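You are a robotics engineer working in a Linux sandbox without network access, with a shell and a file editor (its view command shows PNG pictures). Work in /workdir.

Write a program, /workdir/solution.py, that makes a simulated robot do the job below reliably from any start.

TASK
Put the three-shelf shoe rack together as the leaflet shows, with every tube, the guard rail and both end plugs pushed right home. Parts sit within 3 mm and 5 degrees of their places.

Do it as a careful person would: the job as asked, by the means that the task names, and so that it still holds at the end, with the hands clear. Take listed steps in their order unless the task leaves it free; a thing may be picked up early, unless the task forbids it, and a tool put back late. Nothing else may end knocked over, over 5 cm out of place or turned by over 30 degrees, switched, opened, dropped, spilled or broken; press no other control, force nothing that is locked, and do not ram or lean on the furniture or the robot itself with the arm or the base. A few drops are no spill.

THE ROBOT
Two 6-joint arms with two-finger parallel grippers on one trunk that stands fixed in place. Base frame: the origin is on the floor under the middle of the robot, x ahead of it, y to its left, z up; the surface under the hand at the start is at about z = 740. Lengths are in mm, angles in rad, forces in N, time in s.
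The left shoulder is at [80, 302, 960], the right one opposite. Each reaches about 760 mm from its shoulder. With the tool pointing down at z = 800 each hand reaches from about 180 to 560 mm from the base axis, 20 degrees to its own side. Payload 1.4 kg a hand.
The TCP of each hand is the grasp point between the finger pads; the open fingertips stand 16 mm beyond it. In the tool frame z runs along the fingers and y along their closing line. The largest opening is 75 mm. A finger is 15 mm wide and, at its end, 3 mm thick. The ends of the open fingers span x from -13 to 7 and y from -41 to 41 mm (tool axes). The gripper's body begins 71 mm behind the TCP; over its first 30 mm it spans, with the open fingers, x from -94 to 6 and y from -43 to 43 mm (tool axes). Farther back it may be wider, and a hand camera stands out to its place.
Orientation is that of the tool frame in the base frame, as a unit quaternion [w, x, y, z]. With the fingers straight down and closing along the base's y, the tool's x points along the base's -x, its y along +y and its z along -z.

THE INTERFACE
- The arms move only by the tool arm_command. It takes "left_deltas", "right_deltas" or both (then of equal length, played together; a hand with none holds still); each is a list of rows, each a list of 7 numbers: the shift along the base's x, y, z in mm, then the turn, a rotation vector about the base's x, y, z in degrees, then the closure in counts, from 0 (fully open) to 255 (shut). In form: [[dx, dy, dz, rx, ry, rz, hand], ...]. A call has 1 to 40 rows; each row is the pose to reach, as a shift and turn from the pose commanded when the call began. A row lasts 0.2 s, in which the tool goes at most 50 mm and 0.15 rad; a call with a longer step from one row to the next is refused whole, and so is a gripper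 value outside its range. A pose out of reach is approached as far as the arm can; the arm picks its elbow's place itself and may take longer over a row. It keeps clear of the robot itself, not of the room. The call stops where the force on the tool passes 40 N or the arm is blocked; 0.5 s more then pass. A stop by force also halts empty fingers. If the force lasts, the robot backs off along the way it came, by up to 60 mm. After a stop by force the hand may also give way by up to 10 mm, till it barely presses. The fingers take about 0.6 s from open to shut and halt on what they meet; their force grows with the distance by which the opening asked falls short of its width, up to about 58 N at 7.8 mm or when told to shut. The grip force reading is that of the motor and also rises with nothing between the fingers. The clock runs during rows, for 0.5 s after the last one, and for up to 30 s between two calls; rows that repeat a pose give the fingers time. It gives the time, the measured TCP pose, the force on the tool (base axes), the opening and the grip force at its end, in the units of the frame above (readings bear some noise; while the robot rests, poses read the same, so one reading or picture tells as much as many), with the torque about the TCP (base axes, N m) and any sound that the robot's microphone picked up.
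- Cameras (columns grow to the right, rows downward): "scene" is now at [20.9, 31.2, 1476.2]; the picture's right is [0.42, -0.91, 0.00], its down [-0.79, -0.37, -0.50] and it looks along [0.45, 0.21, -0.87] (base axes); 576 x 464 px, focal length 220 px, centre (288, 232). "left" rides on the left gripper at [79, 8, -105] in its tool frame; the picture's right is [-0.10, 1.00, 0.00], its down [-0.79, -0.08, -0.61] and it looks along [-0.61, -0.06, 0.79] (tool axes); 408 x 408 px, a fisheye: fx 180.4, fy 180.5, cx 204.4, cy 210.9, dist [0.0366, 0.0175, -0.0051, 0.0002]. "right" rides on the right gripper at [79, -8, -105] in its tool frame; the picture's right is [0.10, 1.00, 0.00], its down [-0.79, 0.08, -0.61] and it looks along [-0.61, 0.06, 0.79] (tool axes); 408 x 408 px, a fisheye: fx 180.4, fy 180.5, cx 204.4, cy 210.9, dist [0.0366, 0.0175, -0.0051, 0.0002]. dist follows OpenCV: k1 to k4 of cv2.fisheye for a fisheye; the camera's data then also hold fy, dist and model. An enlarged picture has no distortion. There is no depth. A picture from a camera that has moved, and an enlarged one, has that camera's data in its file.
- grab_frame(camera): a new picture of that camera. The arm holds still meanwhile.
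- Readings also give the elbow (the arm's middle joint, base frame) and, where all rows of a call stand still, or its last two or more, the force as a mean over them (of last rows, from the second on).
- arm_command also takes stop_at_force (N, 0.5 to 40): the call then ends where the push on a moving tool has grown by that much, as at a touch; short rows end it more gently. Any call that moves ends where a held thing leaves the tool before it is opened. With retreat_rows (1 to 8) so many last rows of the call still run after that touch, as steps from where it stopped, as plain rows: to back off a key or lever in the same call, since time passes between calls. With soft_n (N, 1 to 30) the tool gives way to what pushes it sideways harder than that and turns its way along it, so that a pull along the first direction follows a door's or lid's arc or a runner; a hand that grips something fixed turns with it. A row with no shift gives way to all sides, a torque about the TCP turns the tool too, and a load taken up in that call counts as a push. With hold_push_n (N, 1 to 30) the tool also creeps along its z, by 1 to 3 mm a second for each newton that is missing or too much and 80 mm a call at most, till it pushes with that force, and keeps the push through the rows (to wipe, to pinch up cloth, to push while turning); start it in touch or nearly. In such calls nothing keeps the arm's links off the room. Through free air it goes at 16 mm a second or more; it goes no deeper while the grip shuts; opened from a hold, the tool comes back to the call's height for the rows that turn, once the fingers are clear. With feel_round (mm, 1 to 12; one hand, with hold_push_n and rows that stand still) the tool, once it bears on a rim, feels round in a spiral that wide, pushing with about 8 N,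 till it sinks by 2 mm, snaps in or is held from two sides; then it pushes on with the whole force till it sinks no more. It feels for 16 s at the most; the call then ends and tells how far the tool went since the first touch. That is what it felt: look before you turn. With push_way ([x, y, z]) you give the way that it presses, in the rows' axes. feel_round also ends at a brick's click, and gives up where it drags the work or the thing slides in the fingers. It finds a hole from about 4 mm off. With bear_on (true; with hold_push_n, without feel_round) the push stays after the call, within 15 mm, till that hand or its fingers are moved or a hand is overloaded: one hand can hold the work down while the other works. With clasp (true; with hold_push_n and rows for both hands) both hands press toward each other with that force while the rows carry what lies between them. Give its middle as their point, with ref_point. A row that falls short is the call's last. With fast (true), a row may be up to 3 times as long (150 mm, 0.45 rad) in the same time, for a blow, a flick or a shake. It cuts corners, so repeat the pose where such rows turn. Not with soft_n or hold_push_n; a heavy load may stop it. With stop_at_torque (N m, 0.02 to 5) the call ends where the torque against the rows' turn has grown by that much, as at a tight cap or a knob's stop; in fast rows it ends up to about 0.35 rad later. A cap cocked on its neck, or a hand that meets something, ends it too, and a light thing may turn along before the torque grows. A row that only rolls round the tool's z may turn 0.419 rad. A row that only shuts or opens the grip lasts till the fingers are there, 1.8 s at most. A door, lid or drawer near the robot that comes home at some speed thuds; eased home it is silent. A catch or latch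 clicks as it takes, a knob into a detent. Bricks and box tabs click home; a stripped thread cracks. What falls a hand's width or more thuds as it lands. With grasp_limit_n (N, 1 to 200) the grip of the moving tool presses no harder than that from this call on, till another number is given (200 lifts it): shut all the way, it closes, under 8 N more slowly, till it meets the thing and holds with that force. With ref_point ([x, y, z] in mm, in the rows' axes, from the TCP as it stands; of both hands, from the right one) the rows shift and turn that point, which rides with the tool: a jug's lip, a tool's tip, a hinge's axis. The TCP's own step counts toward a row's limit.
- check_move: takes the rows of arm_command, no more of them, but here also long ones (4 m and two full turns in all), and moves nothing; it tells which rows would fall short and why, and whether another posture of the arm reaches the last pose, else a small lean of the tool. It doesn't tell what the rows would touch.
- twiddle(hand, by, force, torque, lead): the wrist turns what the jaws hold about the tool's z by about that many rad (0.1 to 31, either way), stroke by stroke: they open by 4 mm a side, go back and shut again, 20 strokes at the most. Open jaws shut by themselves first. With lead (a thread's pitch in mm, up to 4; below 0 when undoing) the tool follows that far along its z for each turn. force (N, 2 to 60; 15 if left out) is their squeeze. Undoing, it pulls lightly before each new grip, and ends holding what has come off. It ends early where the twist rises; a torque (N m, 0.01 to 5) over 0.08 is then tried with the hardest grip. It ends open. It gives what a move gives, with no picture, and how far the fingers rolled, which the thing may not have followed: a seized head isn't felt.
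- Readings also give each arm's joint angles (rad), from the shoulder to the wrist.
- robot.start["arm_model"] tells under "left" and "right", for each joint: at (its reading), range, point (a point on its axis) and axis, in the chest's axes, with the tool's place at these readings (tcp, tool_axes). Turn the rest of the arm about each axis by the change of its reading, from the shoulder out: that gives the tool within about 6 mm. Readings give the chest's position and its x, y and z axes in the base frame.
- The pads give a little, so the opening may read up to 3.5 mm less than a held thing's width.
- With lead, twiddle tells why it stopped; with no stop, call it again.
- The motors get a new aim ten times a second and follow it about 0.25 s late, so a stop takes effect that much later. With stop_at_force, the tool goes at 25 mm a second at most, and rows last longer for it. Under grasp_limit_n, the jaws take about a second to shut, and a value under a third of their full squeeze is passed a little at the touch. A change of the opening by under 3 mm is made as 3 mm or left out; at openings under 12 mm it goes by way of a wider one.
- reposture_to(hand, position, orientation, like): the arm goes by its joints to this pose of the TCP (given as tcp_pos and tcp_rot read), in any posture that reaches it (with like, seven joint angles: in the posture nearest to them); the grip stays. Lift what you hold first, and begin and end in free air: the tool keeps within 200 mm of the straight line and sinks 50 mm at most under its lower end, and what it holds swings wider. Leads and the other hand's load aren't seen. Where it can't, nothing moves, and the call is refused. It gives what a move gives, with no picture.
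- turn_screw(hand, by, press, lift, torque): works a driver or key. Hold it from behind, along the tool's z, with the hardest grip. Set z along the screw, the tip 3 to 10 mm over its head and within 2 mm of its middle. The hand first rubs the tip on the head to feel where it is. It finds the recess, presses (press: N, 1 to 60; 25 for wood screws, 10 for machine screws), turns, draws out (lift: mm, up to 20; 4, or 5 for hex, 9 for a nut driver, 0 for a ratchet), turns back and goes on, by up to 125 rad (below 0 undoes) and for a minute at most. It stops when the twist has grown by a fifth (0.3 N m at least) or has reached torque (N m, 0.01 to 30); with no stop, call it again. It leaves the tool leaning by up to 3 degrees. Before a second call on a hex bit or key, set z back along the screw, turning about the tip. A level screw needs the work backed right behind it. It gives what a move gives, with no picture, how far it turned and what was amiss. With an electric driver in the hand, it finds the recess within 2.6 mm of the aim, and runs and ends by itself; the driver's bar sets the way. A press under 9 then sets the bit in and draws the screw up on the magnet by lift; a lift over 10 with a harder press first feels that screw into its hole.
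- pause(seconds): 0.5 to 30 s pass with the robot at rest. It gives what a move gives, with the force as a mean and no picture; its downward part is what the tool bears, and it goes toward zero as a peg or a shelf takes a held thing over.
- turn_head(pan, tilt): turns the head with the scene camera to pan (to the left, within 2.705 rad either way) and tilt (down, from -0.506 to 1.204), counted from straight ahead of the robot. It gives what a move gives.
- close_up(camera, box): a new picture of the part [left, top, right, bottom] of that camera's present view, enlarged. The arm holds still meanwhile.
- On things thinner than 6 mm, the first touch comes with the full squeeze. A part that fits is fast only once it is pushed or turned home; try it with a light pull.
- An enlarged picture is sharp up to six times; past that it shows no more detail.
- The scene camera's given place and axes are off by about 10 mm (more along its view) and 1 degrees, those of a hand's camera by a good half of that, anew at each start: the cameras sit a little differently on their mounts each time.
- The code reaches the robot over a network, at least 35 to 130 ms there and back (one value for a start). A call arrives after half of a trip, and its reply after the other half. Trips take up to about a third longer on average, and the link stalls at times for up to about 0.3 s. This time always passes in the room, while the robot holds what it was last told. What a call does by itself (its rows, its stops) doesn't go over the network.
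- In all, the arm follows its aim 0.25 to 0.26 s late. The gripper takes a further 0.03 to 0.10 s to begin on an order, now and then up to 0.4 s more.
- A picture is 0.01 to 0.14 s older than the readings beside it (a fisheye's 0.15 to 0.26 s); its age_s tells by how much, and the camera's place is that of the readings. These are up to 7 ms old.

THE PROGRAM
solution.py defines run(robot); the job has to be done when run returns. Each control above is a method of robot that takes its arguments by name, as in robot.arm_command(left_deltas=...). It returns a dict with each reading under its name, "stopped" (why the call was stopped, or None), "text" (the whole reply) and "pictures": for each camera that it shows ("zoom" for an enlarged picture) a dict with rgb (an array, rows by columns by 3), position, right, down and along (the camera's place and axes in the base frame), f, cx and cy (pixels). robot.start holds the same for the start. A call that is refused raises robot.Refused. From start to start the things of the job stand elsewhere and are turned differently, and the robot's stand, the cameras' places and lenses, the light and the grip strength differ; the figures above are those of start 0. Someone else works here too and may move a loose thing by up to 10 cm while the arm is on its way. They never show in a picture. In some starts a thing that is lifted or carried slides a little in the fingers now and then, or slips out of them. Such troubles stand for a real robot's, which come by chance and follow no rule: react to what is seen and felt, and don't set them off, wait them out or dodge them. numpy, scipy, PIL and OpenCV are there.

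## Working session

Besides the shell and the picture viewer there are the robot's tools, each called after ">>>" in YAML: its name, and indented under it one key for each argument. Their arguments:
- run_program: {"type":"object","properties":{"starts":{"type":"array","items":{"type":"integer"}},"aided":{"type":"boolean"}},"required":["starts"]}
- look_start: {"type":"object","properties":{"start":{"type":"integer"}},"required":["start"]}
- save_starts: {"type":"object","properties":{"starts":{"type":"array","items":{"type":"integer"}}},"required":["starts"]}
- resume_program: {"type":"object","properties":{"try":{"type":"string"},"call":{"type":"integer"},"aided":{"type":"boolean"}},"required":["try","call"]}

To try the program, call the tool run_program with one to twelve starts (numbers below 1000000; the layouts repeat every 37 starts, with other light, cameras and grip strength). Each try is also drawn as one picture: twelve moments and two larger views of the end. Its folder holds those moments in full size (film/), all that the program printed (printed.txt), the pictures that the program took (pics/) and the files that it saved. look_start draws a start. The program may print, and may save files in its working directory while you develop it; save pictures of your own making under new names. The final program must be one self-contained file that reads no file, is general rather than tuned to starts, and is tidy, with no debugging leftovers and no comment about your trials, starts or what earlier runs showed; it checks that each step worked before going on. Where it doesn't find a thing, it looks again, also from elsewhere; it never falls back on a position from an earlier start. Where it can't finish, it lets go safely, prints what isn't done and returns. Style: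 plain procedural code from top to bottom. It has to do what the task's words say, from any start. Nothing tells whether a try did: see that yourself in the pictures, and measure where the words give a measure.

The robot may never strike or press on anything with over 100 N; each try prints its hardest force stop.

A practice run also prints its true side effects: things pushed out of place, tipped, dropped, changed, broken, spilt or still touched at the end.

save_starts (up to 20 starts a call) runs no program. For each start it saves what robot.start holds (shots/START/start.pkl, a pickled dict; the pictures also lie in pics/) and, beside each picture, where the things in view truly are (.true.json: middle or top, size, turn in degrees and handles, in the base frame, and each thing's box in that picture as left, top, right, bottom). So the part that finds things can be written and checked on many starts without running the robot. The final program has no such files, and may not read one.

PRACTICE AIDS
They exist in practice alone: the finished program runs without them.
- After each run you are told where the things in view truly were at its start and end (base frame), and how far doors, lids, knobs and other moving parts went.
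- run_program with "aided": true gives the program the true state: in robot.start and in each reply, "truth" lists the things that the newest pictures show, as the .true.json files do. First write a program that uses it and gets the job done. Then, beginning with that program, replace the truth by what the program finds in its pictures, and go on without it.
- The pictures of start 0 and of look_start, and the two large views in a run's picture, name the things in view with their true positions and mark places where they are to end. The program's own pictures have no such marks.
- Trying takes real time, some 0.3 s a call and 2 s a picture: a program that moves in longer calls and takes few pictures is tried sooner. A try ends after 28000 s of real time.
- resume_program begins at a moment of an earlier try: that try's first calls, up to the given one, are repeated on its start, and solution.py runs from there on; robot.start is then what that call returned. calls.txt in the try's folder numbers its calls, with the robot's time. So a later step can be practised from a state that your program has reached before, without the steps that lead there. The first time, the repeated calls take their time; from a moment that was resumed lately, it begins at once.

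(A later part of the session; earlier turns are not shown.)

```bash
cd /workdir && wc -l src/*.py && cat build.py && ls runs | tail -30
```

```text
   245 src/core.py
    85 src/dev.py
     7 src/head.py
   365 src/move.py
   329 src/parts.py
   280 src/see.py
   134 src/shelves.py
  1407 src/steps.py
  2852 total
import sys,os
parts=['core','move','see','shelves','parts','steps']
txt=''.join(open(f'/workdir/src/{p}.py').read() for p in parts)
if sys.argv[1:]==['final']:
    txt=open('/workdir/src/head.py').read()+''.join(l for l in txt.splitlines(True) if not l.rstrip().endswith('# DEV'))
else:
    txt=txt.replace('def run(robot)','def job(robot)')+open('/workdir/src/dev.py').read()
    txt+=open(sys.argv[1]).read() if len(sys.argv)>1 else '\ndef main(robot): job(robot)\n'
open('/workdir/solution.py','w').write(txt)
compile(txt,'solution.py','exec')
053_start20
054_start23
054_start32
054_start35
054_start8
055_start35
056_start35
057_start35
058_start101
058_start118
058_start45
058_start60
058_start68
058_start72
058_start74
058_start77
058_start78
059_start74
060_start194
060_start195
060_start196
060_start197
060_start198
060_start199
060_start200
060_start201
060_start202
060_start203
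060_start204
060_start205
```

```bash
cd /workdir && cat src/steps.py | head -520
```

```text
# ---------------------------------------------------------------- what stands where

PITCH, SOCKET_DEPTH = 167.0, 18.0
TABLE_Z, WALL_Y = 740.0, -460.0
RAIL_FROM_PANEL = shift(-125, 38, RAIL_HEIGHT + 2 - PANEL_HEIGHT)
BOARD_SLIDE, HOLDER_GRIP = 35.0, 21.0


def map_room():
    S['boxes'] = {}
    block('table', (100, -900, 600), (1400, 1400, TABLE_Z))
    block('pole', (-60, -45, 0), (30, 45, 1600))
    block('room', (-400, -900, 0), (1400, WALL_Y, 1600))


def map_things():
    """Rebuild the boxes that the arms keep clear of."""
    map_room()
    x0, x1, y0 = S['work']
    block('beyond', (x1, -900, 0), (1400, 1400, 1500))
    block('right of the work', (x0, -900, 0), (1400, y0, 865))
    x0, x1, y0, y1 = S['board']
    block('board', (x0 + 42, y0, 0), (x1, y1 - 6, BOARD_Z + 27))
    for kind in ('loose', 'rack'):
        for k, T in enumerate(S[kind]):
            box((kind, k), T @ shift(z=-19), (HALF_LENGTH + 8, HALF_WIDTH + 8, 19))
    for k, T in enumerate(S['tubes']):
        box(('tube', k), T @ shift(z=-TUBE_LENGTH / 2), (5, 5, TUBE_LENGTH / 2))
    for k, T in enumerate(S['panels']):
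        box(('panel', k), T @ shift(z=-PANEL_HEIGHT / 2), (HALF_WIDTH + 8, 8, PANEL_HEIGHT / 2))
    for T in (S['rail'], S['guard']):
        if T is not None:
            box('rail', T @ shift(z=-35), (HALF_LENGTH + 15, 5, 40))
    for level, k in S['posts']:
        box(('post', level, k), post_top(level, k) @ shift(z=-TUBE_LENGTH / 2), (5, 5, TUBE_LENGTH / 2))
    for level, end in S['walls']:
        box(('wall', level, end), S['rack'][level] @ shift(end * HALF_LENGTH, 0, PANEL_HEIGHT / 2), (8, HALF_WIDTH + 8, PANEL_HEIGHT / 2))


def named(kind):
    return [name for name in S['boxes'] if name[0] == kind]


def socket(level, k):
    return put(S['rack'][level], SOCKETS[k])


def ends_from_right(level):
    return sorted((-1, 1), key=lambda end: end * S['rack'][level][1, 0])


def end_sockets(level, end):
    """The near and the far socket at one end of a shelf."""
    return sorted((k for k in range(4) if SOCKETS[k, 0] * end > 0), key=lambda k: socket(level, k)[0])


def post_top(level, k):
    return shift(*socket(level, k) + (TUBE_LENGTH - SOCKET_DEPTH) * UP)


def radial(hand, heading, radius, z, pitch, yaw=0.0, roll=0.0):
    """Tool pose given round the arm's foot."""
    a = np.radians(heading)
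    p = np.r_[S[hand]['point'][0][:2] + radius * np.array([np.cos(a), np.sin(a)]), z]
    return tool(p, heading + yaw, pitch, roll)


def park(hand):
    """Take a hand out of the scene camera's way. What it holds stays as upright as it is."""
    heading, arm = 80 if hand == 'left' else 0, S[hand]
    target = radial(hand, 100, 450, 1030, 45) if hand == 'left' else radial(hand, heading, 185, 1120, 35)
    if arm['held']:
        R = turn([0, 0, np.radians(heading) - np.arctan2(*where(hand)[1::-1, 2])]) @ where(hand)[:3, :3]
        options = [(0, rigid(R, radial(hand, heading, radius, z, 0)[:3, 3])) for radius in (270, 360, 450) for z in (1060, 1140)]
        target = easiest(options, lambda G, least: ease(hand, [G], arm['gap'], arm['held'], least=least), -99)[0]
    if np.abs(reach(hand, target) - arm['q']).max() > 0.05:
        travel(hand, target)


def board_pictures(camera):
    """Enlarged pictures of the board, stretch by stretch. The left hand's camera is brought over each stretch."""
    x0, x1, y0, y1 = S['board']
    pictures = []
    for y in np.linspace(y0 + 60, y1 - 60, 4 if camera == 'scene' else 7):
        if camera == 'scene':
            park('left')
        else:
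            fingers('left', FULL_OPEN, 1)
            travel('left', radial('left', bearing('left', [(x0 + x1) / 2, y]), max(x0 - 20, 220), 1010, 85))
        pictures.append(close_view(camera, [[x, y + dy, z] for x in (x0, x1) for dy in (-75, 75) for z in (760, 916)], 0))
    return [picture for picture in pictures if picture]


def in_hand(part):
    return sum(bool(S[hand]['held']) and S[hand]['held']['own'][2] is part[2] for hand in ('left', 'right'))


def search_board(find, count):
    """Look for so many parts of a kind on the board, with the left hand's camera too if the scene camera shows too few."""
    pictures = board_pictures('scene') if count else []
    found = find(pictures, count)
    if len(found) < count and not S['left']['held']:
        found = find(pictures + board_pictures('left'), count)
    return found


def look_at_board():
    """Find the tubes and the panels that are still to be used."""
    S['tubes'] = search_board(find_tubes, 8 - len(S['posts']) - in_hand(TUBE_LOAD))
    S['panels'] = search_board(find_panels, 4 - len(S['walls']) - in_hand(PANEL_LOAD))


def follow_board(tubes, panels):
    """Move what is known of the board as far as its parts have moved since they stood at these poses."""
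    if panels and (len(tubes), len(panels)) == (len(S['tubes']), len(S['panels'])):
        before, now = [flat(*np.mean([T[:3, 3] for T in a + b], 0), np.mean([yaw_of(T) for T in b]))
                       for a, b in ((tubes, panels), (S['tubes'], S['panels']))]
        move_board(now @ inv(before))


def move_board(move):
    middle = np.array([S['board'][:2].mean(), S['board'][2:].mean(), 0])
    S['board'] = S['board'] + (put(move, middle) - middle)[[0, 0, 1, 1]]
    S.update(rail=move @ S['rail'], holders=put(move, S['holders']))
    map_things()


def misses_at(T):
    """How often a grip has failed at this place."""
    return sum(np.linalg.norm(T[:3, 3] - p) < 12 for p in S['missed'])


def find_shelves():
    """Turn the head till all three shelves are found, and mark out the table by them."""
    for pan, tilt in ((0.42, 0.9), (0.47, 0.95), (0.36, 0.86), (0.52, 0.88), (0.3, 0.97)):
        call('turn_head', pan=pan, tilt=tilt)
        S['scene'] = camera_pose(whole_view('scene'))
        shelves = survey_shelves()
        if shelves:
            break
    else:
        raise Failed('not all three shelves are to be seen')
    right, middle, left = (put(T, SOCKETS) for T in shelves)
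    S.update(rack=[shelves[1]], loose=[shelves[2], shelves[0]], spare=shelves[2], posts=[], walls=[], caps=[], guard=None, missed=[])
    S['work'] = right[:, 0].min() - 60, np.r_[right, middle, left][:, 0].max() + 90, right[:, 1].min() - 45
    S['board'] = np.array([middle[:, 0].min() - 250, middle[:, 0].min() - 25, right[:, 1].max() + 80, left[:, 1].min() - 20])


def find_board():
    """Find the parts that stand on the board between the shelves, and the board's extent by them."""
    look_at_board()
    if len(S['tubes']) < 8 or len(S['panels']) < 4:
        raise Failed('not all tubes and panels are to be seen')
    points = np.vstack([T[:3, 3] for T in S['tubes']] + [put(T, [side * HALF_WIDTH, 0, 0]) for T in S['panels'] for side in (-1, 1)])
    low, high = points.min(0), points.max(0)
    S['rail'] = min(S['panels'], key=lambda T: T[0, 3]) @ RAIL_FROM_PANEL
    S['holders'] = [put(T, (HOLDER_GRIP - TUBE_LENGTH) * UP) for T in S['tubes']]
    S['board'] = np.array([S['rail'][0, 3] - 15, high[0] + 10, low[1] - 25, high[1] + 15])
    S['slide'] = BOARD_SLIDE * (S['rail'][0, 3] < PLATE_EDGE + 45)
    map_things()


def learn_arms():
    """Show each hand's camera the shelves from several postures."""
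    middle, left, right = [T @ PRINT_FACE for T in S['rack'] + S['loose']]
    ahead = 0.4 * (middle[0, 3] - 595)
    views = dict(
        left=[(50, 380, 1030, 70, 0, 0, [left, middle]), (35, 520, 1020, 45, 25, -25, [left, middle]),
              (20, 400, 1050, 70, -40, 25, [middle, left]), (0, 520, 1010, 35, 0, 0, [middle, left]),
              (-10, 330, 1030, 60, 35, 30, [middle, left]), (-25, 520, 1000, 50, -30, -30, [right, middle]),
              (-45, 380, 1020, 72, 25, 0, [right, middle]), (-10, 400, 1060, 45, 0, -45, [middle, right])],
        right=[(25, 380, 1030, 70, 0, 0, [right, middle]), (35, 520, 1030, 45, 25, -25, [middle, right]),
               (45, 400, 1040, 70, -40, 25, [right, middle]), (15, 450, 1010, 45, 40, 30, [right, middle]),
               (30, 300, 1000, 50, 0, -35, [right, middle])])
    for hand in ('right', 'left'):
        located = 0
        for heading, radius, z, pitch, yaw, roll, faces in views[hand]:
            travel(hand, radial(hand, heading, radius + ahead, z, pitch, yaw, roll))
            located += locate_hand(hand, faces, rough=located < 4)
        park(hand)
        if located < 3:
            raise Failed(f"the {hand} hand's camera does not find the shelves")
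    for hand in ('left', 'right'):  # DEV
        x, sd = S[hand]['x'], np.sqrt(np.diag(S[hand]['cov']))  # DEV
        note(hand, 'off', np.degrees(x[OFFSET]), 'mount', x[MOUNT][:3], np.degrees(x[MOUNT][3:]), 'foot', x[FOOT][:3], np.degrees(x[FOOT][3:]))  # DEV


def get_ready():
    """Find all parts, and learn where the hands truly are."""
    map_room()
    block('not yet seen', (PLATE_EDGE, -900, 0), (1400, 1400, 920))
    for hand in ('right', 'left'):
        park(hand)
    find_shelves()
    learn_arms()
    find_board()


# ---------------------------------------------------------------- gripping

def grip(hand, T, G, start, opening, width, check):
    """Go from the tool pose `start` straight to G, on the part at T, and shut the fingers on that width."""
    S['missed'].append(T[:3, 3])
    fingers(hand, opening, 2)
    travel(hand, start)
    if not check():
        raise Failed('a part is no longer where it was')
    settle(hand, start, within=(1.2, 3))
    line(hand, G, 10, touch=True)
    if np.linalg.norm(where(hand)[:3, 3] - G[:3, 3]) < 7:
        settle(hand, G, within=(1.0, 1.2), tries=2)
        if width[0] < fingers(hand, 0) < width[1]:
            return S['missed'].pop()
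    note('grip failed', S[hand]['gap'], where(hand)[:3, 3] - G[:3, 3])  # DEV
    fingers(hand, opening)
    line(hand, start, 15)
    raise Failed('the fingers do not get hold of a part')


def let_go(hand, opening):
    S[hand]['held'] = None
    fingers(hand, opening)


def put_down(hand):
    """Leave what the hand holds at a place where it rests safely."""
    arm = S[hand]
    T, _ = easiest([(0, T) for T in arm['held']['rests']],
                   lambda T, least: ease(hand, [tool_for(hand, T), tool_for(hand, shift(z=45) @ T)], 26, least=least), -99)
    travel(hand, tool_for(hand, shift(z=45) @ T), 22)
    settle(hand, tool_for(hand, shift(z=32) @ T))
    line(hand, tool_for(hand, T), 4, touch=True)
    let_go(hand, 28)
    back_off(hand)


FINGER_CORNER = np.array([7.0, 0, 16])


def corner_at(point, heading, pitch):
    """Tool pose with the fingers' lowest corner at a point."""
    return tool(point, heading, pitch) @ shift(*-FINGER_CORNER)


def press_on(points, force):
    """Push down with the left hand's shut fingers on the first of some points of the rack that they reach well."""
    skip = [*named('rack'), *named('post'), *named('wall'), 'rail']
    options = [(n / 8 + abs(pitch - 50) / 300 + abs(yaw) / 300, corner_at(point, bearing('left', point) + yaw, pitch))
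               for n, point in enumerate(points) for pitch in range(10, 81, 10) for yaw in range(-48, 49, 16)]
    G, _ = easiest(options, lambda G, least: ease('left', [G, shift(z=20) @ G], 0, skip=skip, least=least), -0.3)
    if G is None:
        raise Failed('a place to press on is out of reach')
    note('press on', G[:3, 3], force, _)  # DEV
    fingers('left', 0)
    travel('left', shift(z=20) @ G)
    line('left', shift(z=-3) @ G, 4, touch=True)
    press('left', -force * UP, FINGER_CORNER)
    rise('left', 30, 10)


def meeting_place(giving, taking, approach, part, opening, least):
    """Pose of a part at which the right hand can offer it and the left one take it, coming from `approach`, and its worth."""
    held = load(inv(giving), *part)

    def rate(T, least):
        worth = ease('right', [T @ giving, T @ giving @ shift(z=-40)], opening, held, ['other arm'], least, NOTHING)
        if worth > least:
            other = balls('right', joints_for('right', T @ giving, 2)[0], opening, None)
            worth = min(worth, ease('left', [T @ taking, T @ approach], opening, least=least, other=other))
        return worth

    heading = np.arctan2(taking[1, 2], taking[0, 2])
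    options = [(abs(yaw + 10) / 300 + abs(y) / 1500 + abs(z - 1000) / 1500 + abs(x - 320) / 1500,
                flat(x, y, z, np.radians(yaw) - heading) @ shift(*-taking[:3, 3]))
               for x in range(240, 441, 20) for y in range(-60, 101, 20) for z in (920, 940, 980, 1020, 1060) for yaw in (-55, -40, -25, -10, -3, 5, 20)]
    return easiest(options, rate, least)


def plan_hand_over(givings, takings, part, opening):
    """The best of some grips of the right hand and of the left one (each with its approach), and where they meet."""
    best, least = None, -0.2
    for giving, (taking, approach) in itertools.product(givings, takings):
        meeting, least = meeting_place(giving, taking, approach, part, opening, least)
        if meeting is not None:
            best = giving, (meeting, taking, approach)
    if best is None:
        raise Failed('the hands find no place to meet')
    note('meeting', best[0][:3, 3], best[1][1][:3, 3], (best[1][0] @ best[1][1])[:3, 3], np.degrees(yaw_of(best[1][0])), least)  # DEV
    return best


def hand_over(meeting, taking, approach, opening, width, see, rest):
    """Pass what the right hand holds to the left one, which comes from `approach` and grips at `taking` (in the part's frame)."""
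    travel('right', tool_for('right', meeting), 22)
    fingers('left', opening, 2)
    for _ in range(3):
        see('right')
        T = held_at('right')
        travel('left', T @ approach)
        settle('left', T @ approach, within=(1.2, 2))
        line('left', T @ taking, 8, touch=True)
        settle('left', T @ taking, within=(1.0, 1.2), tries=2)
        note('taking', DEV['e'])  # DEV
        if width[0] < fingers('left', 0) < width[1]:
            spare = S['spare'][:2, 3]
            take_up('left', T, S['right']['held']['own'], [flat(*spare, TABLE_Z, yaw) @ rest for yaw in np.radians(range(0, 360, 15))])
            let_go('right', opening)
            back_off('right', 40, 12)
            return park('right')
        fingers('left', opening)
        line('left', T @ approach, 12)
        park('left')
    raise Failed('the left hand does not get hold of the part')


# ---------------------------------------------------------------- the base shelf

SHELF_LOAD = 1.6, np.array([0, 0, -15.0]), np.insert(grid(-201, 201, -103, 103, 33.5, -19).reshape(-1, 3), 3, 19, axis=1)
BAR_WIDTH = (10.0, 16.0)


def bar_grip(end, side, along, pitch):
    """Tool pose on an end bar, in the shelf's frame."""
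    return tool([end * HALF_LENGTH, side * along, -7], 90 * side, pitch)


def find_shelf_near(old):
    """Pose of a level shelf that was last seen at `old`."""
    new = see_shelf_on(old, old[2, 3])
    if new is None:
        park('left')
        for guess in search_print(whole_view('scene'), old[2, 3], old)[:1]:
            new = see_shelf_on(guess, old[2, 3], rough=True)
    if new is None:
        raise Failed('a shelf is not to be seen')
    return levelled(new)


def see_rack():
    """Bring the rack's pose up to date from its uppermost shelf. Says how far it has moved."""
    old = S['rack'][-1]
    new = find_shelf_near(old)
    S['rack'] = [new @ inv(old) @ T for T in S['rack']]
    map_things()
    return np.linalg.norm(put(new, SOCKETS) - put(old, SOCKETS), axis=1).max()


def base_place():
    """Where the base shelf has to lie for the left hand to reach all round the rack, or None if it lies there."""
    T, foot = S['rack'][0], S['left']['point'][0] + S['left']['x'][FOOT][:3]
    far = np.linalg.norm((put(T, SOCKETS) - foot)[:, :2], axis=1).max()
    beside = max([put(L, SOCKETS)[:, 1].max() for L in S['loose'] if L[1, 3] < T[1, 3]], default=-1e3)
    y = max(foot[1], beside + HALF_LENGTH + 30)
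    x = max(S['board'][1] + 1.5 * S['slide'] + HALF_WIDTH + 20, min(T[0, 3], foot[0] + 512))
    place = flat(x, y, RIM_Z, np.copysign(np.pi / 2, yaw_of(T)))
    too_far = far > max(655, np.linalg.norm((put(place, SOCKETS) - foot)[:, :2], axis=1).max() + 6)
    return place if too_far or T[1, 3] > y + 15 or T[0, 3] < x - 9 else None


def plan_base(T, place):
    """Grip on the base shelf, and the poses through which it is drawn to `place`, or part of the way there."""
    def rate(option, least):
        G, way = option
        return min(ease('left', [T @ G, shift(z=40) @ T @ G], 28, skip=[('rack', 0), 'table'], least=least),
                   ease('left', [pose @ G for pose in way], 20, skip=[('rack', 0), 'table'], least=least))

    ways = [(1 - share, [flat(T[0, 3], goal[1, 3], RIM_Z, yaw_of(goal)), goal]) for share in (1, 0.7, 0.4) for goal in [blend(T, place, share)]]
    best, _ = easiest([(cost + abs(along) / 500, (bar_grip(end, np.sign(T[0, 1]), along, pitch), way)) for cost, way in ways
                           for end in (-1, 1) for along in range(-84, 40, 12) for pitch in range(35, 66, 5)], rate, -0.8)
    if best is None:
        raise Failed('no grip on the base shelf is within reach')
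    note('base', T[:2, 3], place[:2, 3], best[1][1][:2, 3], 'grip', best[0][:2, 3], np.degrees(np.arcsin(-best[0][2, 2])), _)  # DEV
    return best


def bring_base_near():
    if S['left']['held']:
        let_go('left', 20)
        rise('left', 45, 15)
    for _ in range(5):
        see_rack()
        T, place = S['rack'][0], base_place()
        if place is None:
            return
        G, way = plan_base(T, place)
        grip('left', T, T @ G, shift(z=40) @ T @ G, 28, BAR_WIDTH, lambda: see_rack() < 3)
        take_up('left', T, SHELF_LOAD)
        for pose in (T, *way):
            line('left', tool_for('left', shift(z=6) @ pose), 12)
        S['left']['held']['weight'] = 0
        line('left', tool_for('left', way[-1]), 6, touch=True)
        let_go('left', 20)
        S['rack'] = way[-1:]
        map_things()
        rise('left', 45, 15)
    raise Failed('the base shelf does not come within reach')


# ---------------------------------------------------------------- the tubes

TUBE_LOAD = 0.2, np.array([0, 0, -80.0]), np.insert(np.linspace([0, 0, -5], [0, 0, -160], 12), 3, 6, axis=1)
TUBE_TIP = np.array([0, 0, -TUBE_LENGTH])
TUBE_WIDTH = (7.0, 10.5)


def beside_socket(level, k):
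    """Shift from a seated part to a place outside the socket, where the cameras see both its tip and the rim."""
    back = (S['left']['point'][0] - socket(level, k)) * [1, 1, 0]
    nearer = unit(back) * np.clip(np.linalg.norm(back) - 680, 0, 10)
    return shift(*np.sign(SOCKETS[k, 0]) * 20 * S['rack'][level][:3, 0] + nearer + (SOCKET_DEPTH + 12) * UP)


def turned_to(T, hold, heading):
    """Tool pose on an upright part at T. `hold` is the tool's pose in that part's frame, which is turned to this heading."""
    return flat(*T[:3, 3], np.radians(heading) - np.arctan2(hold[1, 2], hold[0, 2])) @ hold


def tube_seating(level, k, hold, least):
    """Best tool pose that seats a tube in socket k, with the tool at `hold` in the tube's frame, and its worth."""
    mouth = socket(level, k)
    out, view = bearing('left', mouth), np.degrees(np.arctan2(*(mouth - S['scene'][:3, 3])[1::-1]))

    def rate(G, least):
        hover = beside_socket(level, k) @ G
        sight = 0.6 + 0.4 * max(-1.2, in_sight('left', hover, mouth, [('rack', level), 'board']))
        return min(ease('left', [hover, G, G @ shift(z=-45)], 24, least=least), 1) * sight if sight > least else -9

    return easiest([(abs(yaw) / 300 + max(0, 30 - abs(out + yaw - view)) / 60, turned_to(post_top(level, k), hold, out + yaw))
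                    for yaw in (0, -12, 12, -24, 24, -40, 40, 55)], rate, least)


def plan_tube(level, k):
    """Which tube to take for socket k, with what tool pose, and how far under its top."""
    order = [(T[0, 3] if level else -T[1, 3]) for T in S['tubes']]
    plans = {}

    def rate_pick(option, least):
        n, G, depth = option
        return ease('left', [G, shift(z=depth + 24) @ G, shift(z=TUBE_LENGTH + 20) @ G], 24, skip=[('tube', n)], least=least)

    def rate(option, least):
        depth, pitch, short = option
        hold = tool(-depth * UP, 0, pitch) @ shift(z=-short)
        place, placing = tube_seating(level, k, hold, least)
        if place is None:
            return -9
        picks = [(abs(yaw) / 400 + (order[n] - min(order)) / 250 + 0.3 * misses_at(T), (n, turned_to(T, hold, bearing('left', T[:3, 3]) + yaw), depth))
                 for n, T in enumerate(S['tubes']) for yaw in (0, -15, 15, -30, 30, -45, 45, -60, 60)]
        plans[option], picking = easiest(picks, rate_pick, least)
        return min(placing, picking) if plans[option] else -9

    best, _ = easiest([(abs(pitch - 50) / 300 + (depth - 32) / 300 + short / 28, (depth, pitch, short)) for depth in (32, 45, 53, 60, 70)
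                           for pitch in range(5, 70, 5) for short in (0, 7)], rate, -0.8)
    note('plan tube', level, k, best, _)  # DEV
    if best is None:
        raise Failed('no tube is found that can be brought to a socket')
    return plans[best]


def rod_is_there(T, radius, skip):
    """Check a standing tube or sleeve (its top at T) with the hand's camera, and let the arm learn from it."""
    picture = close_view('left', put(T, [[0, 0, 6], [0, 0, -55]]), 14)
    for doubt in (1.5, 3.5):
        belief = dict(T=T, cov=spread(doubt, [1.5, 1.5, 0.01]))
        if see_sides(belief, picture, [0, 0, -6], [0, 0, -60], radius, skip):
            if see_end(belief, picture, np.zeros(3), UP, radius, skip) and np.linalg.norm(belief['T'][:3, 3] - T[:3, 3]) < 3:
                learn_point('left', picture, T[:3, 3], belief['T'][:3, 3])
            told('there', belief, T)  # DEV
            return True
    told('there', belief, T)  # DEV
    return False


def see_tube_over(level, k):
    """Measure the held tube against a socket, with the hand's camera and the scene camera."""
    T, mouth, skip = held_at('left'), socket(level, k), [('rack', level)]
    near = close_view('left', [mouth - 3 * UP, put(T, [0, 0, -115])], 14)
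    far = close_view('scene', [mouth, put(T, [0, 0, -60])], 22)
    sight_mouth('left', near, mouth, SOCKET_MOUTH)
    beliefs = []
    for slid in (1, 2.5):
        belief = held_belief('left', slid * np.array([3, 2, 3]), [0.7, 2 * slid, 0.7])
        T = belief['T']  # DEV
        seen = [see_sides(belief, near, [0, 0, -155], [0, 0, -112], TUBE_RADIUS, skip),
                see_end(belief, near, TUBE_TIP, -UP, TUBE_RADIUS, skip, plain=True)]
        add_arm_doubt(belief, 'left')
        seen += [see_sides(belief, far, [0, 0, -155], [0, 0, -60], TUBE_RADIUS, skip),
                 see_end(belief, far, TUBE_TIP, -UP, TUBE_RADIUS, skip, plain=True)]
        told('tube', belief, T, TUBE_TIP)  # DEV
        beliefs.append((sum(seen), belief))
        if seen[0] and seen[2] and (seen[1] or seen[3]):
            break
    seen_held('left', max(beliefs, key=lambda b: b[0])[1]['T'])
    held_truth('tube', [0, 0, -82.5])  # DEV


def upright_at(T, point, own=(0, 0, 0)):
    """The pose T, stood upright by the least turn and moved so that its own point lies at `point`."""
    T = rigid(turn(np.cross(T[:3, 2], UP)) @ T[:3, :3])
    return shift(*point - put(T, own)) @ T


def insert_tube(level, k):
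    """Lower the held tube into socket k till it stands on the socket's floor."""
    for offset in ((0, 0), (0, 0), (3.5, 0), (-3.5, 0), (0, 3.5), (0, -3.5)):
        if see_rack() > 8:
            raise Failed('the rack has been moved')
        see_tube_over(level, k)
        mouth, tip = socket(level, k) + [*offset, 0], put(S['left']['held']['pose'], TUBE_TIP)
        at_mouth = tool_for('left', upright_at(held_at('left'), mouth, TUBE_TIP))
        height = put(where('left'), tip)[2] - mouth[2]
        if height < 6:
            rise('left', 10 - height, 8)
        line('left', shift(z=9) @ at_mouth, 6)
        settle('left', shift(z=6) @ at_mouth, tip)
        line('left', shift(z=-14) @ at_mouth, 3.5, touch=True)
        depth = mouth[2] - put(where('left'), tip)[2]
        note('insert', DEV['e'], put(where('left'), tip) - mouth)  # DEV
```

```bash
cd /workdir && sed -n 520,980p src/steps.py
```

```text
        note('insert', DEV['e'], put(where('left'), tip) - mouth)  # DEV
        if depth > 6:
            line('left', shift(z=-SOCKET_DEPTH - 1) @ at_mouth, 5, touch=True)
            bear_down('left', 12)
            depth = mouth[2] - put(where('left'), tip)[2]
            note('  deeper', put(where('left'), tip) - mouth)  # DEV
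            if abs(depth - SOCKET_DEPTH) < 5.5:
                return
        line('left', shift(z=12) @ at_mouth, 8)
        line('left', beside_socket(level, k) @ shift(z=-SOCKET_DEPTH) @ at_mouth, 8)
    raise Failed('a tube does not go into its socket')


def take_tube(level, k):
    n, G, depth = plan_tube(level, k)
    T = S['tubes'][n]
    grip('left', T, G, shift(z=depth + 24) @ G, 24, TUBE_WIDTH, lambda: rod_is_there(T, TUBE_RADIUS, [('tube', n)]))
    del S['tubes'][n]
    take_up('left', T, TUBE_LOAD)
    line('left', shift(z=35) @ where('left'), 12)
    line('left', shift(z=TUBE_LENGTH + 20) @ G, 30)


def place_tube(level, k):
    if not S['left']['held']:
        take_tube(level, k)
    place, _ = tube_seating(level, k, inv(S['left']['held']['pose']), -1.5)
    if place is None:
        put_down('left')
        raise Failed('a tube is held so that it cannot be seated')
    travel('left', beside_socket(level, k) @ place)
    insert_tube(level, k)
    line('left', shift(z=0.5) @ where('left'), 5, touch=True)
    let_go('left', 24)
    S['posts'].append((level, k))
    map_things()
    back_off('left')


def see_post(level, k):
    """Where the top of the tube in socket k is, if that shows, and whether its shaft shows."""
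    T, skip = post_top(level, k), [('post', level, k), *named('wall')]
    picture = close_view('scene', put(T, [[0, 0, 0], [0, 0, -60]]), 20)
    belief = dict(T=T, cov=spread([2, 2, 0.05], 0.3))
    top = belief['T'][:3, 3] if see_mouth(belief, picture, np.zeros(3), TUBE_MOUTH, skip) else None
    shaft = see_sides(belief, picture, [0, 0, -8], [0, 0, -40], TUBE_RADIUS, skip)
    told('post', belief, T)  # DEV
    return top, shaft


def count_posts(level):
    """Bring up to date which sockets of a shelf hold a tube."""
    for k in range(4):
        top, shaft = see_post(level, k)
        if top is not None and shaft and (level, k) not in S['posts']:
            S['posts'].append((level, k))
        if top is None and not shaft and (level, k) in S['posts']:
            S['posts'].remove((level, k))
    map_things()


def place_tubes(level):
    for k in [k for end in ends_from_right(level) for k in end_sockets(level, end)[::-1]]:
        if (level, k) not in S['posts']:
            place_tube(level, k)
    park('left')
    see_rack()
    count_posts(level)
    if len(S['posts']) < 4 * level + 4:
        raise Failed('a tube does not stand in its socket')


# ---------------------------------------------------------------- the panels

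PANEL_LOAD = 0.6, np.array([0, 0, -60.0]), np.insert(grid(-112, 112, -112, -10, 17).reshape(-1, 3)[:, [0, 2, 1]], 3, 10, axis=1)
NEAR_SLEEVE, FAR_SLEEVE = np.array([-HALF_WIDTH, 0, 0]), np.array([HALF_WIDTH, 0, 0])
SLEEVE_DOWN = np.array([0, 0, -PANEL_HEIGHT])
SLEEVE_WIDTH = (12.0, 17.0)
PANEL_HOVER = 22.0
SLEEVE_APPROACH = shift(z=-42)


def panel_between(near, far):
    """Pose of an upright panel whose sleeves' lower ends are at these points."""
    return flat(*(near + far) / 2 - SLEEVE_DOWN, np.arctan2(*(far - near)[1::-1]))


def see_standing_panel(n):
    """Exact pose of a panel on the board, which may lean."""
    T, skip = S['panels'][n], named('panel')
    picture = close_view('scene', put(T, [NEAR_SLEEVE, FAR_SLEEVE, NEAR_SLEEVE + SLEEVE_DOWN]), 20)
    belief = dict(T=T, cov=spread([2, 2, 0.5], [4, 0.1, 1]))
    seen = [see_mouth(belief, picture, sleeve, SLEEVE_MOUTH, skip) for sleeve in (NEAR_SLEEVE, FAR_SLEEVE)]
    see_sides(belief, picture, NEAR_SLEEVE - 12 * UP, NEAR_SLEEVE - 100 * UP, SLEEVE_RADIUS, list(S['boxes']))
    told('standing', belief, T)  # DEV
    if not any(seen):
        raise Failed('a panel is no longer where it was')
    return belief['T']


def plan_panel(seat):
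    """Which panel to take, and the tool's pose in its frame, for a panel that is to sit at `seat`.
    The outer panels go first: only the inner ones allow the flat grip that the upper level needs."""
    hover = shift(z=TUBE_LENGTH - SOCKET_DEPTH + PANEL_HOVER) @ seat
    rows = [T[0, 3] for T in S['panels']]
    wanted = (min if len(rows) == 3 else max)(rows, default=0)

    def rate(option, least):
        n, G = option
        T = S['panels'][n]
        placing = ease('left', [hover @ G, seat @ G, seat @ G @ shift(z=-45)], 26, skip=named('post'), least=least)
        return min(placing, ease('left', [T @ G, T @ G @ SLEEVE_APPROACH, shift(z=38) @ T @ G], 22, skip=named('panel'), least=least)) if placing > least else -9

    grips = [(abs(pitch - 45) / 300 + depth / 400 - yaw / 100, tool(NEAR_SLEEVE - depth * UP, yaw, pitch) @ shift(z=yaw / 4))
             for pitch in range(20, 70, 5) for depth in (13, 35, 50, 62) for yaw in (0, -6, -11, -15)]
    best, _ = easiest([(cost + abs(wanted - T[0, 3]) / 80, (n, G)) for n, T in enumerate(S['panels']) for cost, G in grips], rate, -0.5)
    if best is None:
        raise Failed('no panel is found that can be brought to the rack')
    note('plan panel', best[0], np.degrees(np.arcsin(-best[1][2, 2])), np.degrees(np.arctan2(best[1][1, 2], best[1][0, 2])), best[1][:3, 3], _)  # DEV
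    return best


def far_sleeve_shows(T, q):
    """1 if, with the panel at T and the left arm in this posture, the arm hides nothing round the far sleeve from the scene camera."""
    centres, radii = balls('left', q, S['left']['gap'], None)
    sight = np.linspace(S['scene'][:3, 3], put(T, [FAR_SLEEVE - 8 * UP, FAR_SLEEVE + SLEEVE_DOWN]), 60).reshape(-1, 3)
    return min(1, (cdist(sight, centres) - radii).min() / 22)


def far_sleeve_in_sight():
    """Points along the held panel's far sleeve that the hand's camera sees past the near sleeve and the fingers."""
    T, camera = held_at('left'), camera_of('left')[:3, 3]
    centres, radii = (v[FIRST_FINGER_BALL:FIRST_LOAD_BALL] for v in present_balls('left'))
    aside = put(inv(T), camera)[1]
    points = np.linspace(FAR_SLEEVE - 115 * UP, FAR_SLEEVE - 8 * UP, 16)
    sight = np.linspace(camera, put(T, points + [0, np.copysign(SLEEVE_RADIUS, aside), 0]), 60)
    free = (np.linalg.norm(sight[:, :, None] - centres, axis=3) > radii).all((0, 2))
    points = points[np.cumprod(free) > 0]
    return points if abs(aside) > 20 and len(points) > 8 else points[:0]


def see_far_sleeve(belief, whole=None):
    """Work the far sleeve's outer edge into a belief about the held panel, from a camera that shows it."""
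    T, points = belief['T'], far_sleeve_in_sight()
    if far_sleeve_shows(T, S['left']['q']) > 0.5:
        whole = whole or close_view('scene', put(T, [FAR_SLEEVE, FAR_SLEEVE + SLEEVE_DOWN]), 40)
        if see_cloth_edge(belief, whole, FAR_SLEEVE - 115 * UP, FAR_SLEEVE - 8 * UP, SLEEVE_RADIUS):
            return True
    return len(points) > 0 and see_cloth_edge(belief, close_view('left', put(T, points), 40), points[0], points[-1], SLEEVE_RADIUS)


def see_held_panel(mouth=None):
    """Measure how the panel lies in the fingers. With `mouth`, measure it against that top of a tube."""
    T, skip = held_at('left'), named('post')
    near_end = put(T, NEAR_SLEEVE + SLEEVE_DOWN)
    close = close_view('left', [near_end if mouth is None else mouth, near_end + 62 * UP], 14)
    whole = close_view('scene', put(T, [NEAR_SLEEVE - 30 * UP, FAR_SLEEVE, NEAR_SLEEVE + SLEEVE_DOWN, FAR_SLEEVE + SLEEVE_DOWN]), 36)
    if mouth is not None:
        sight_mouth('left', close, mouth, TUBE_MOUTH)
    belief = held_belief('left', [2.5, 2, 2.5], [1, 1.5, 1])
    belief['cov'] += carried(spread(0, [0, 0, 3]), shift(HALF_WIDTH))
    T = belief['T']  # DEV
    see_sides(belief, close, NEAR_SLEEVE - 115 * UP, NEAR_SLEEVE - 60 * UP, SLEEVE_RADIUS, skip, 0.5)
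    see_end(belief, close, NEAR_SLEEVE + SLEEVE_DOWN, -UP, SLEEVE_RADIUS, skip)
    add_arm_doubt(belief, 'left')
    see_sides(belief, whole, NEAR_SLEEVE - 115 * UP, NEAR_SLEEVE - 12 * UP, SLEEVE_RADIUS, skip, 0.5)
    see_end(belief, whole, NEAR_SLEEVE + SLEEVE_DOWN, -UP, SLEEVE_RADIUS, skip)
    see_far_sleeve(belief, whole)
    told('panel', belief, T, NEAR_SLEEVE + SLEEVE_DOWN, FAR_SLEEVE + SLEEVE_DOWN)  # DEV
    seen_held('left', belief['T'])
    held_truth('panel', [0, 0, -61])  # DEV


def see_panel_twist():
    """Measure how far the held panel has turned about its near sleeve. Says how far that puts the far one off."""
    T = held_at('left')
    belief = dict(T=T, cov=carried(spread(0.1, [0.1, 0.1, 3]), shift(HALF_WIDTH)))
    see_far_sleeve(belief)
    seen_held('left', belief['T'])
    told('twist', belief, T, FAR_SLEEVE + SLEEVE_DOWN)  # DEV
    return np.linalg.norm(put(belief['T'], FAR_SLEEVE) - put(T, FAR_SLEEVE))


def bring_panel_to(hover):
    """Carry the held panel to `hover`. If the hand would hide its far sleeve there, it is shown to the scene camera on the way."""
    arm = S['left']

    def rate(T, least):
        G = tool_for('left', T)
        return min(ease('left', [G], arm['gap'], arm['held'], least=least), far_sleeve_shows(T, joints_for('left', G, 2)[0]))

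    shown, worth = easiest([(abs(angle) / 300 + abs(y) / 1000 + x / 1000, shift(-x, y) @ about(put(hover, NEAR_SLEEVE), np.radians(angle) * UP) @ hover)
                            for angle in range(-45, 16, 15) for x in (0, 40) for y in range(0, 321, 80)], rate)
    note('show panel', twist(inv(hover) @ shown), worth)  # DEV
    if not len(far_sleeve_in_sight()) and far_sleeve_shows(hover, reach('left', tool_for('left', hover))) < 0.7 and worth > 0:
        travel('left', tool_for('left', shown))
        see_held_panel()
    travel('left', tool_for('left', hover))


def sleeve_misses(near, far):
    """Where the lower ends of the held panel's sleeves are, from the tops of their tubes."""
    return put(held_at('left'), [NEAR_SLEEVE + SLEEVE_DOWN, FAR_SLEEVE + SLEEVE_DOWN]) - [near, far]


def thread_far_sleeve(near, far, upright, tilted):
    """With the near sleeve on its tube, lower the far one, trying round about till it goes down. Says whether it did."""
    for ahead, aside in ((0, 0), (0, 0), (0, 3.5), (0, -3.5), (2.5, 0), (-2.5, 0), (0, 7), (0, -7)):
        tried = shift(*ahead * upright[:3, 0]) @ about(near, aside / (2 * HALF_WIDTH) * UP)
        for _ in range(3):
            off = see_panel_twist()
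            settle('left', tool_for('left', shift(z=-10) @ tried @ tilted), put(S['left']['held']['pose'], FAR_SLEEVE + SLEEVE_DOWN), (1.5, 3), 2)
            if off < 4:
                break
        line('left', tool_for('left', shift(z=-20) @ tried @ upright), 3, touch=True)
        note('panel down', ahead, aside, sleeve_misses(near, far).ravel())  # DEV
        depths = -sleeve_misses(near, far)[:, 2]
        if depths.min() > 10 or depths[0] < 7:
            see_panel_twist()
            return depths.min() > 10 and np.linalg.norm(sleeve_misses(near, far)[1, :2]) < 5.5
        line('left', tool_for('left', shift(z=-10) @ tried @ tilted), 5)
    return False


def slide_panel_on(near, far):
    """Thread the held panel's sleeves over two tubes, the near one first."""
    upright = panel_between(near, far)
    tilted = about(near, upright[:3, 1] * -0.075) @ upright
    for _ in range(4):
        bring_panel_to(shift(z=PANEL_HOVER) @ upright)
        see_held_panel(near)
        tip = put(S['left']['held']['pose'], NEAR_SLEEVE + SLEEVE_DOWN)
        line('left', tool_for('left', shift(z=6) @ tilted), 8)
        settle('left', tool_for('left', shift(z=4) @ tilted), tip, within=(0.6, 2))
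        note('panel above', DEV['e'], sleeve_misses(near, far).ravel())  # DEV
        line('left', tool_for('left', shift(z=-11) @ tilted), 3, touch=True)
        note('near sleeve', sleeve_misses(near, far).ravel())  # DEV
        if sleeve_misses(near, far)[0, 2] < -6 and thread_far_sleeve(near, far, upright, tilted):
            return
        note('MISHAP panel goes up again')  # DEV
        line('left', shift(z=PANEL_HOVER - sleeve_misses(near, far)[:, 2].min()) @ where('left'), 8)
    raise Failed('a panel does not go over its tubes')


def panel_seat(level, end):
    return panel_between(*[socket(level, k) for k in end_sockets(level, end)])


def see_wall(level, end):
    """Pose of the panel at one end of a shelf, and for each sleeve whether it is right down round its tube."""
    T, skip = panel_seat(level, end), list(S['boxes'])
    picture = close_view('scene', put(T, [NEAR_SLEEVE, FAR_SLEEVE, NEAR_SLEEVE + SLEEVE_DOWN]), 25)
    belief = dict(T=T, cov=carried(spread([0.7, 0.7, 3], [0.3, 0.3, 2.5]), shift(HALF_WIDTH)))
    see_end(belief, picture, NEAR_SLEEVE + SLEEVE_DOWN, -UP, SLEEVE_RADIUS, skip)
    down = belief['T'][2, 3] < T[2, 3] + 4.5
    see_sides(belief, picture, 0.8 * NEAR_SLEEVE, 0.88 * FAR_SLEEVE, 1.5, skip, 0.7)
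    rims = []
    for top in put(T, [NEAR_SLEEVE, FAR_SLEEVE]):
        front = flat(*top, np.arctan2(*(S['scene'][:3, 3] - top)[1::-1]))
        rims.append(blueness(picture, put(front, grid(5.5, 7.5, -3.5, 3.5, 1, 0.5))))
    note('  rims', np.array(rims))  # DEV
    told('wall', belief, T, NEAR_SLEEVE, FAR_SLEEVE)  # DEV
    return belief['T'], [down and rim > 0.25 for rim in rims]


def lift_panel(T, G, skip):
    """Take the panel at T by its near sleeve and lift it off what it stands on."""
    grip('left', T, T @ G, T @ G @ SLEEVE_APPROACH, 22, SLEEVE_WIDTH, lambda: rod_is_there(T @ shift(*NEAR_SLEEVE), SLEEVE_RADIUS, skip))
    take_up('left', T, PANEL_LOAD)
    line('left', shift(z=35) @ T @ G, 10)
    rise('left', TUBE_LENGTH - SOCKET_DEPTH + PANEL_HOVER - 35, 25)


def tube_tops(level, end):
    """The tops of the near and the far tube at one end of a shelf."""
    seen = [(see_post(level, k)[0], post_top(level, k)[:3, 3]) for k in end_sockets(level, end)]
    return [planned if top is None else top for top, planned in seen]


def place_panel(level, end):
    near, far = tube_tops(level, end)
    if not S['left']['held']:
        n, G = plan_panel(panel_seat(level, end))
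        lift_panel(see_standing_panel(n), G, named('panel'))
        del S['panels'][n]
    for _ in range(3):
        map_things()
        G = inv(S['left']['held']['pose'])
        slide_panel_on(near, far)
        line('left', tool_for('left', shift(z=-3) @ panel_seat(level, end)), 15, touch=True)
        note('panel seated', (put(held_at('left'), [NEAR_SLEEVE, FAR_SLEEVE]) - put(panel_seat(level, end), [NEAR_SLEEVE, FAR_SLEEVE])).ravel())  # DEV
        let_go('left', 26)
        S['walls'].append((level, end))
        map_things()
        back_off('left')
        park('left')
        see_rack()
        T, sleeves_down = see_wall(level, end)
        if all(sleeves_down):
            return
        note('MISHAP panel is not down', sleeves_down)  # DEV
        near, far = tube_tops(level, end)
        S['walls'].remove((level, end))
        lift_panel(T, G, named('wall') + named('post'))
    raise Failed('a panel does not go over both its tubes')


def place_panels(level):
    for end in ends_from_right(level):
        if (level, end) not in S['walls']:
            place_panel(level, end)


# ---------------------------------------------------------------- the upper shelves

def see_loose_shelf(n):
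    """Bring a loose shelf's pose up to date. Says how far it has moved."""
    old = S['loose'][n]
    new = find_shelf_near(old)
    S['loose'][n] = new
    map_things()
    return np.linalg.norm(put(new, SOCKETS) - put(old, SOCKETS), axis=1).max()


def see_held_shelf(hand, rough=False):
    T = see_shelf(held_at(hand), spread(12, 3), rough)
    if T is None and not rough:
        return see_held_shelf(hand, True)
    if T is not None:
        note('held shelf', twist(inv(held_at(hand)) @ T) * [1, 1, 1, 57.3, 57.3, 57.3])  # DEV
        seen_held(hand, T)
    return T is not None


def shelf_seat(level):
    return shift(z=PITCH) @ S['rack'][level - 1]


def corner_misses(T, target):
    return put(T, SOCKETS) - put(target, SOCKETS)


def lift_shelf(hand, G):
    """Take the next loose shelf by an end bar and lift it off the table."""
    T = S['loose'][0]
    grip(hand, T, T @ G, shift(z=40) @ T @ G, 28, BAR_WIDTH, lambda: see_loose_shelf(0) < 3)
    del S['loose'][0]
    take_up(hand, T, SHELF_LOAD)
    line(hand, tool_for(hand, shift(z=3) @ T), 2)
    line(hand, tool_for(hand, shift(z=60) @ T), 12)
    see_held_shelf(hand, True)


def giving_grips(T, end, least):
    """The grips by which the right hand can lift a shelf at T and leave room on that end bar for the left one."""
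    side = np.sign(S['rack'][0][0, 1])
    return [G for G in (bar_grip(end, side, 72, 70), bar_grip(end, side, 70, 76))
            if ease('right', [T @ G, shift(z=120) @ T @ G], 28, skip=[('loose', 0)]) > least]


def push_shelf_out(end):
    """Push the next loose shelf away from the robot's trunk, with the right hand's shut fingers in the slot beside an end bar."""
    T = S['loose'][0]
    by = next((by for by in range(10, 66, 5) if giving_grips(shift(by) @ T, end, 0.7)), 0)
    tip = put(T, [end * (HALF_LENGTH - 11.5), 0, -17])
    options = [(lean / 100 + abs(pitch - 80) / 300, about(tip, [0, np.radians(lean), 0]) @ tool(tip, 90, pitch) @ shift(z=-FINGER_CORNER[2]))
               for lean in (20, 25, 30, 35) for pitch in (70, 80, 90)]
    G, _ = easiest(options, lambda G, least: ease('right', [shift(z=35) @ G, G, shift(by + 12) @ G], 0, skip=[('loose', 0)], least=least), -0.5)
    if G is None or not by:
        raise Failed('neither hand can take the shelf')
    note('push shelf', by, G[:3, 2], _)  # DEV
    fingers('right', 0)
    travel('right', shift(z=35) @ G)
    if see_loose_shelf(0) < 3:
        settle('right', shift(z=16) @ G)
        line('right', G, 4, touch=True)
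        note('  in slot', where('right')[:3, 3] - G[:3, 3])  # DEV
        line('right', shift(by + 12) @ G, 4, touch=True)
        line('right', shift(by, 0, 50) @ G, 10)
        S['loose'][0] = shift(by) @ T
    park('right')
    see_loose_shelf(0)


def fetch_shelf(grips, rate_placing):
    """Lift the next loose shelf with the right hand and pass it to the left one, on the same end bar."""
    side = np.sign(S['rack'][0][0, 1])
    end = min((-1, 1), key=lambda end: np.linalg.norm(put(S['loose'][0], [end * HALF_LENGTH, 0, 0]) - S['right']['point'][0]))
    for _ in range(3):
        if not giving_grips(S['loose'][0], end, 0):
            push_shelf_out(end)
    takings = [easiest([(cost, G) for cost, G in grips if G[0, 3] * end > 0 and side * G[1, 3] == along], rate_placing, 0)[0] for along in (-70, -60)]
    giving, plan = plan_hand_over(giving_grips(S['loose'][0], end, 0), [(G, shift(y=-10 * side, z=35) @ G) for G in takings if G is not None], SHELF_LOAD, 28)
    lift_shelf('right', giving)
    hand_over(*plan, 28, BAR_WIDTH, see_held_shelf, shift(z=RIM_Z - TABLE_Z))


def close_in(target, misses):
    """Bring the held part toward a pose. Small misses are made up only in part, as the joints overshoot them."""
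    size = np.abs(misses).max()
    line('left', tool_for('left', blend(held_at('left'), target, 0.7 if size < 6 else 1)), min(8, 0.5 + size / 3))


def lower_shelf(level):
    """Set the held shelf on the four tubes below it, so that every corner goes down."""
    seat = shelf_seat(level)
    above = shift(z=SOCKET_DEPTH + 6) @ seat
    for _ in range(3):
        for _ in range(5):
            see_held_shelf('left')
            misses = corner_misses(held_at('left'), above)
            note('shelf misses', misses.T.ravel())  # DEV
            if np.abs(misses[:, :2]).max() < 1.5 and np.abs(misses[:, 2]).max() < 3:
                break
            close_in(above, misses)
        line('left', tool_for('left', shift(z=8) @ seat), 2.5, touch=True)
        S['left']['held']['weight'] = 0
        line('left', tool_for('left', shift(z=-6) @ seat), 2.5, touch=True)
        see_held_shelf('left')
        misses = corner_misses(held_at('left'), seat)
        note('shelf down', misses.T.ravel())  # DEV
        if misses[:, 2].max() < 10:
            return
        line('left', tool_for('left', shift(z=15) @ above), 4)
    raise Failed('a shelf does not go onto its tubes')


def take_shelf(hover, seat):
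    if not S['loose']:
        raise Failed('a shelf is not to be found')
    see_loose_shelf(0)
    T = S['loose'][0]
    grips = [(abs(along + 30) / 400 + abs(pitch - 40) / 300, bar_grip(end, np.sign(seat[0, 1]), along, pitch)) for end in (-1, 1)
             for along in range(-70, 40, 10) for pitch in range(15, 66, 3) if (along + 106) * np.tan(np.radians(pitch)) > 17]

    def rate_placing(G, least):
        return ease('left', [hover @ G, seat @ G], 28, least=least)

    def rate_direct(G, least):
        return min(rate_placing(G, least), ease('left', [T @ G, shift(z=60) @ T @ G], 28, skip=[('loose', 0), 'table'], least=least))

    G, _ = easiest(grips, rate_direct, -0.3)
    if G is not None: note('shelf grip', twist(G), np.degrees(np.arcsin(-G[2, 2])), _)  # DEV
    if G is None:
        fetch_shelf(grips, rate_placing)
    else:
        lift_shelf('left', G)


def seat_shelf(level):
    """Check that every corner of a shelf is right down on its tube, and press on one that is not."""
    for _ in range(4):
        park('left')
        T = see_shelf(S['rack'][level], spread(10, 2))
        if T is None:
            raise Failed('a shelf is not where it was put')
        heights = corner_misses(T, S['rack'][level])[:, 2]
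        note('shelf sits', corner_misses(T, S['rack'][level]).T.ravel())  # DEV
        if heights.max() < 2.5:
            return
        press_on([put(T, SOCKETS[heights.argmax()])], 15)
```

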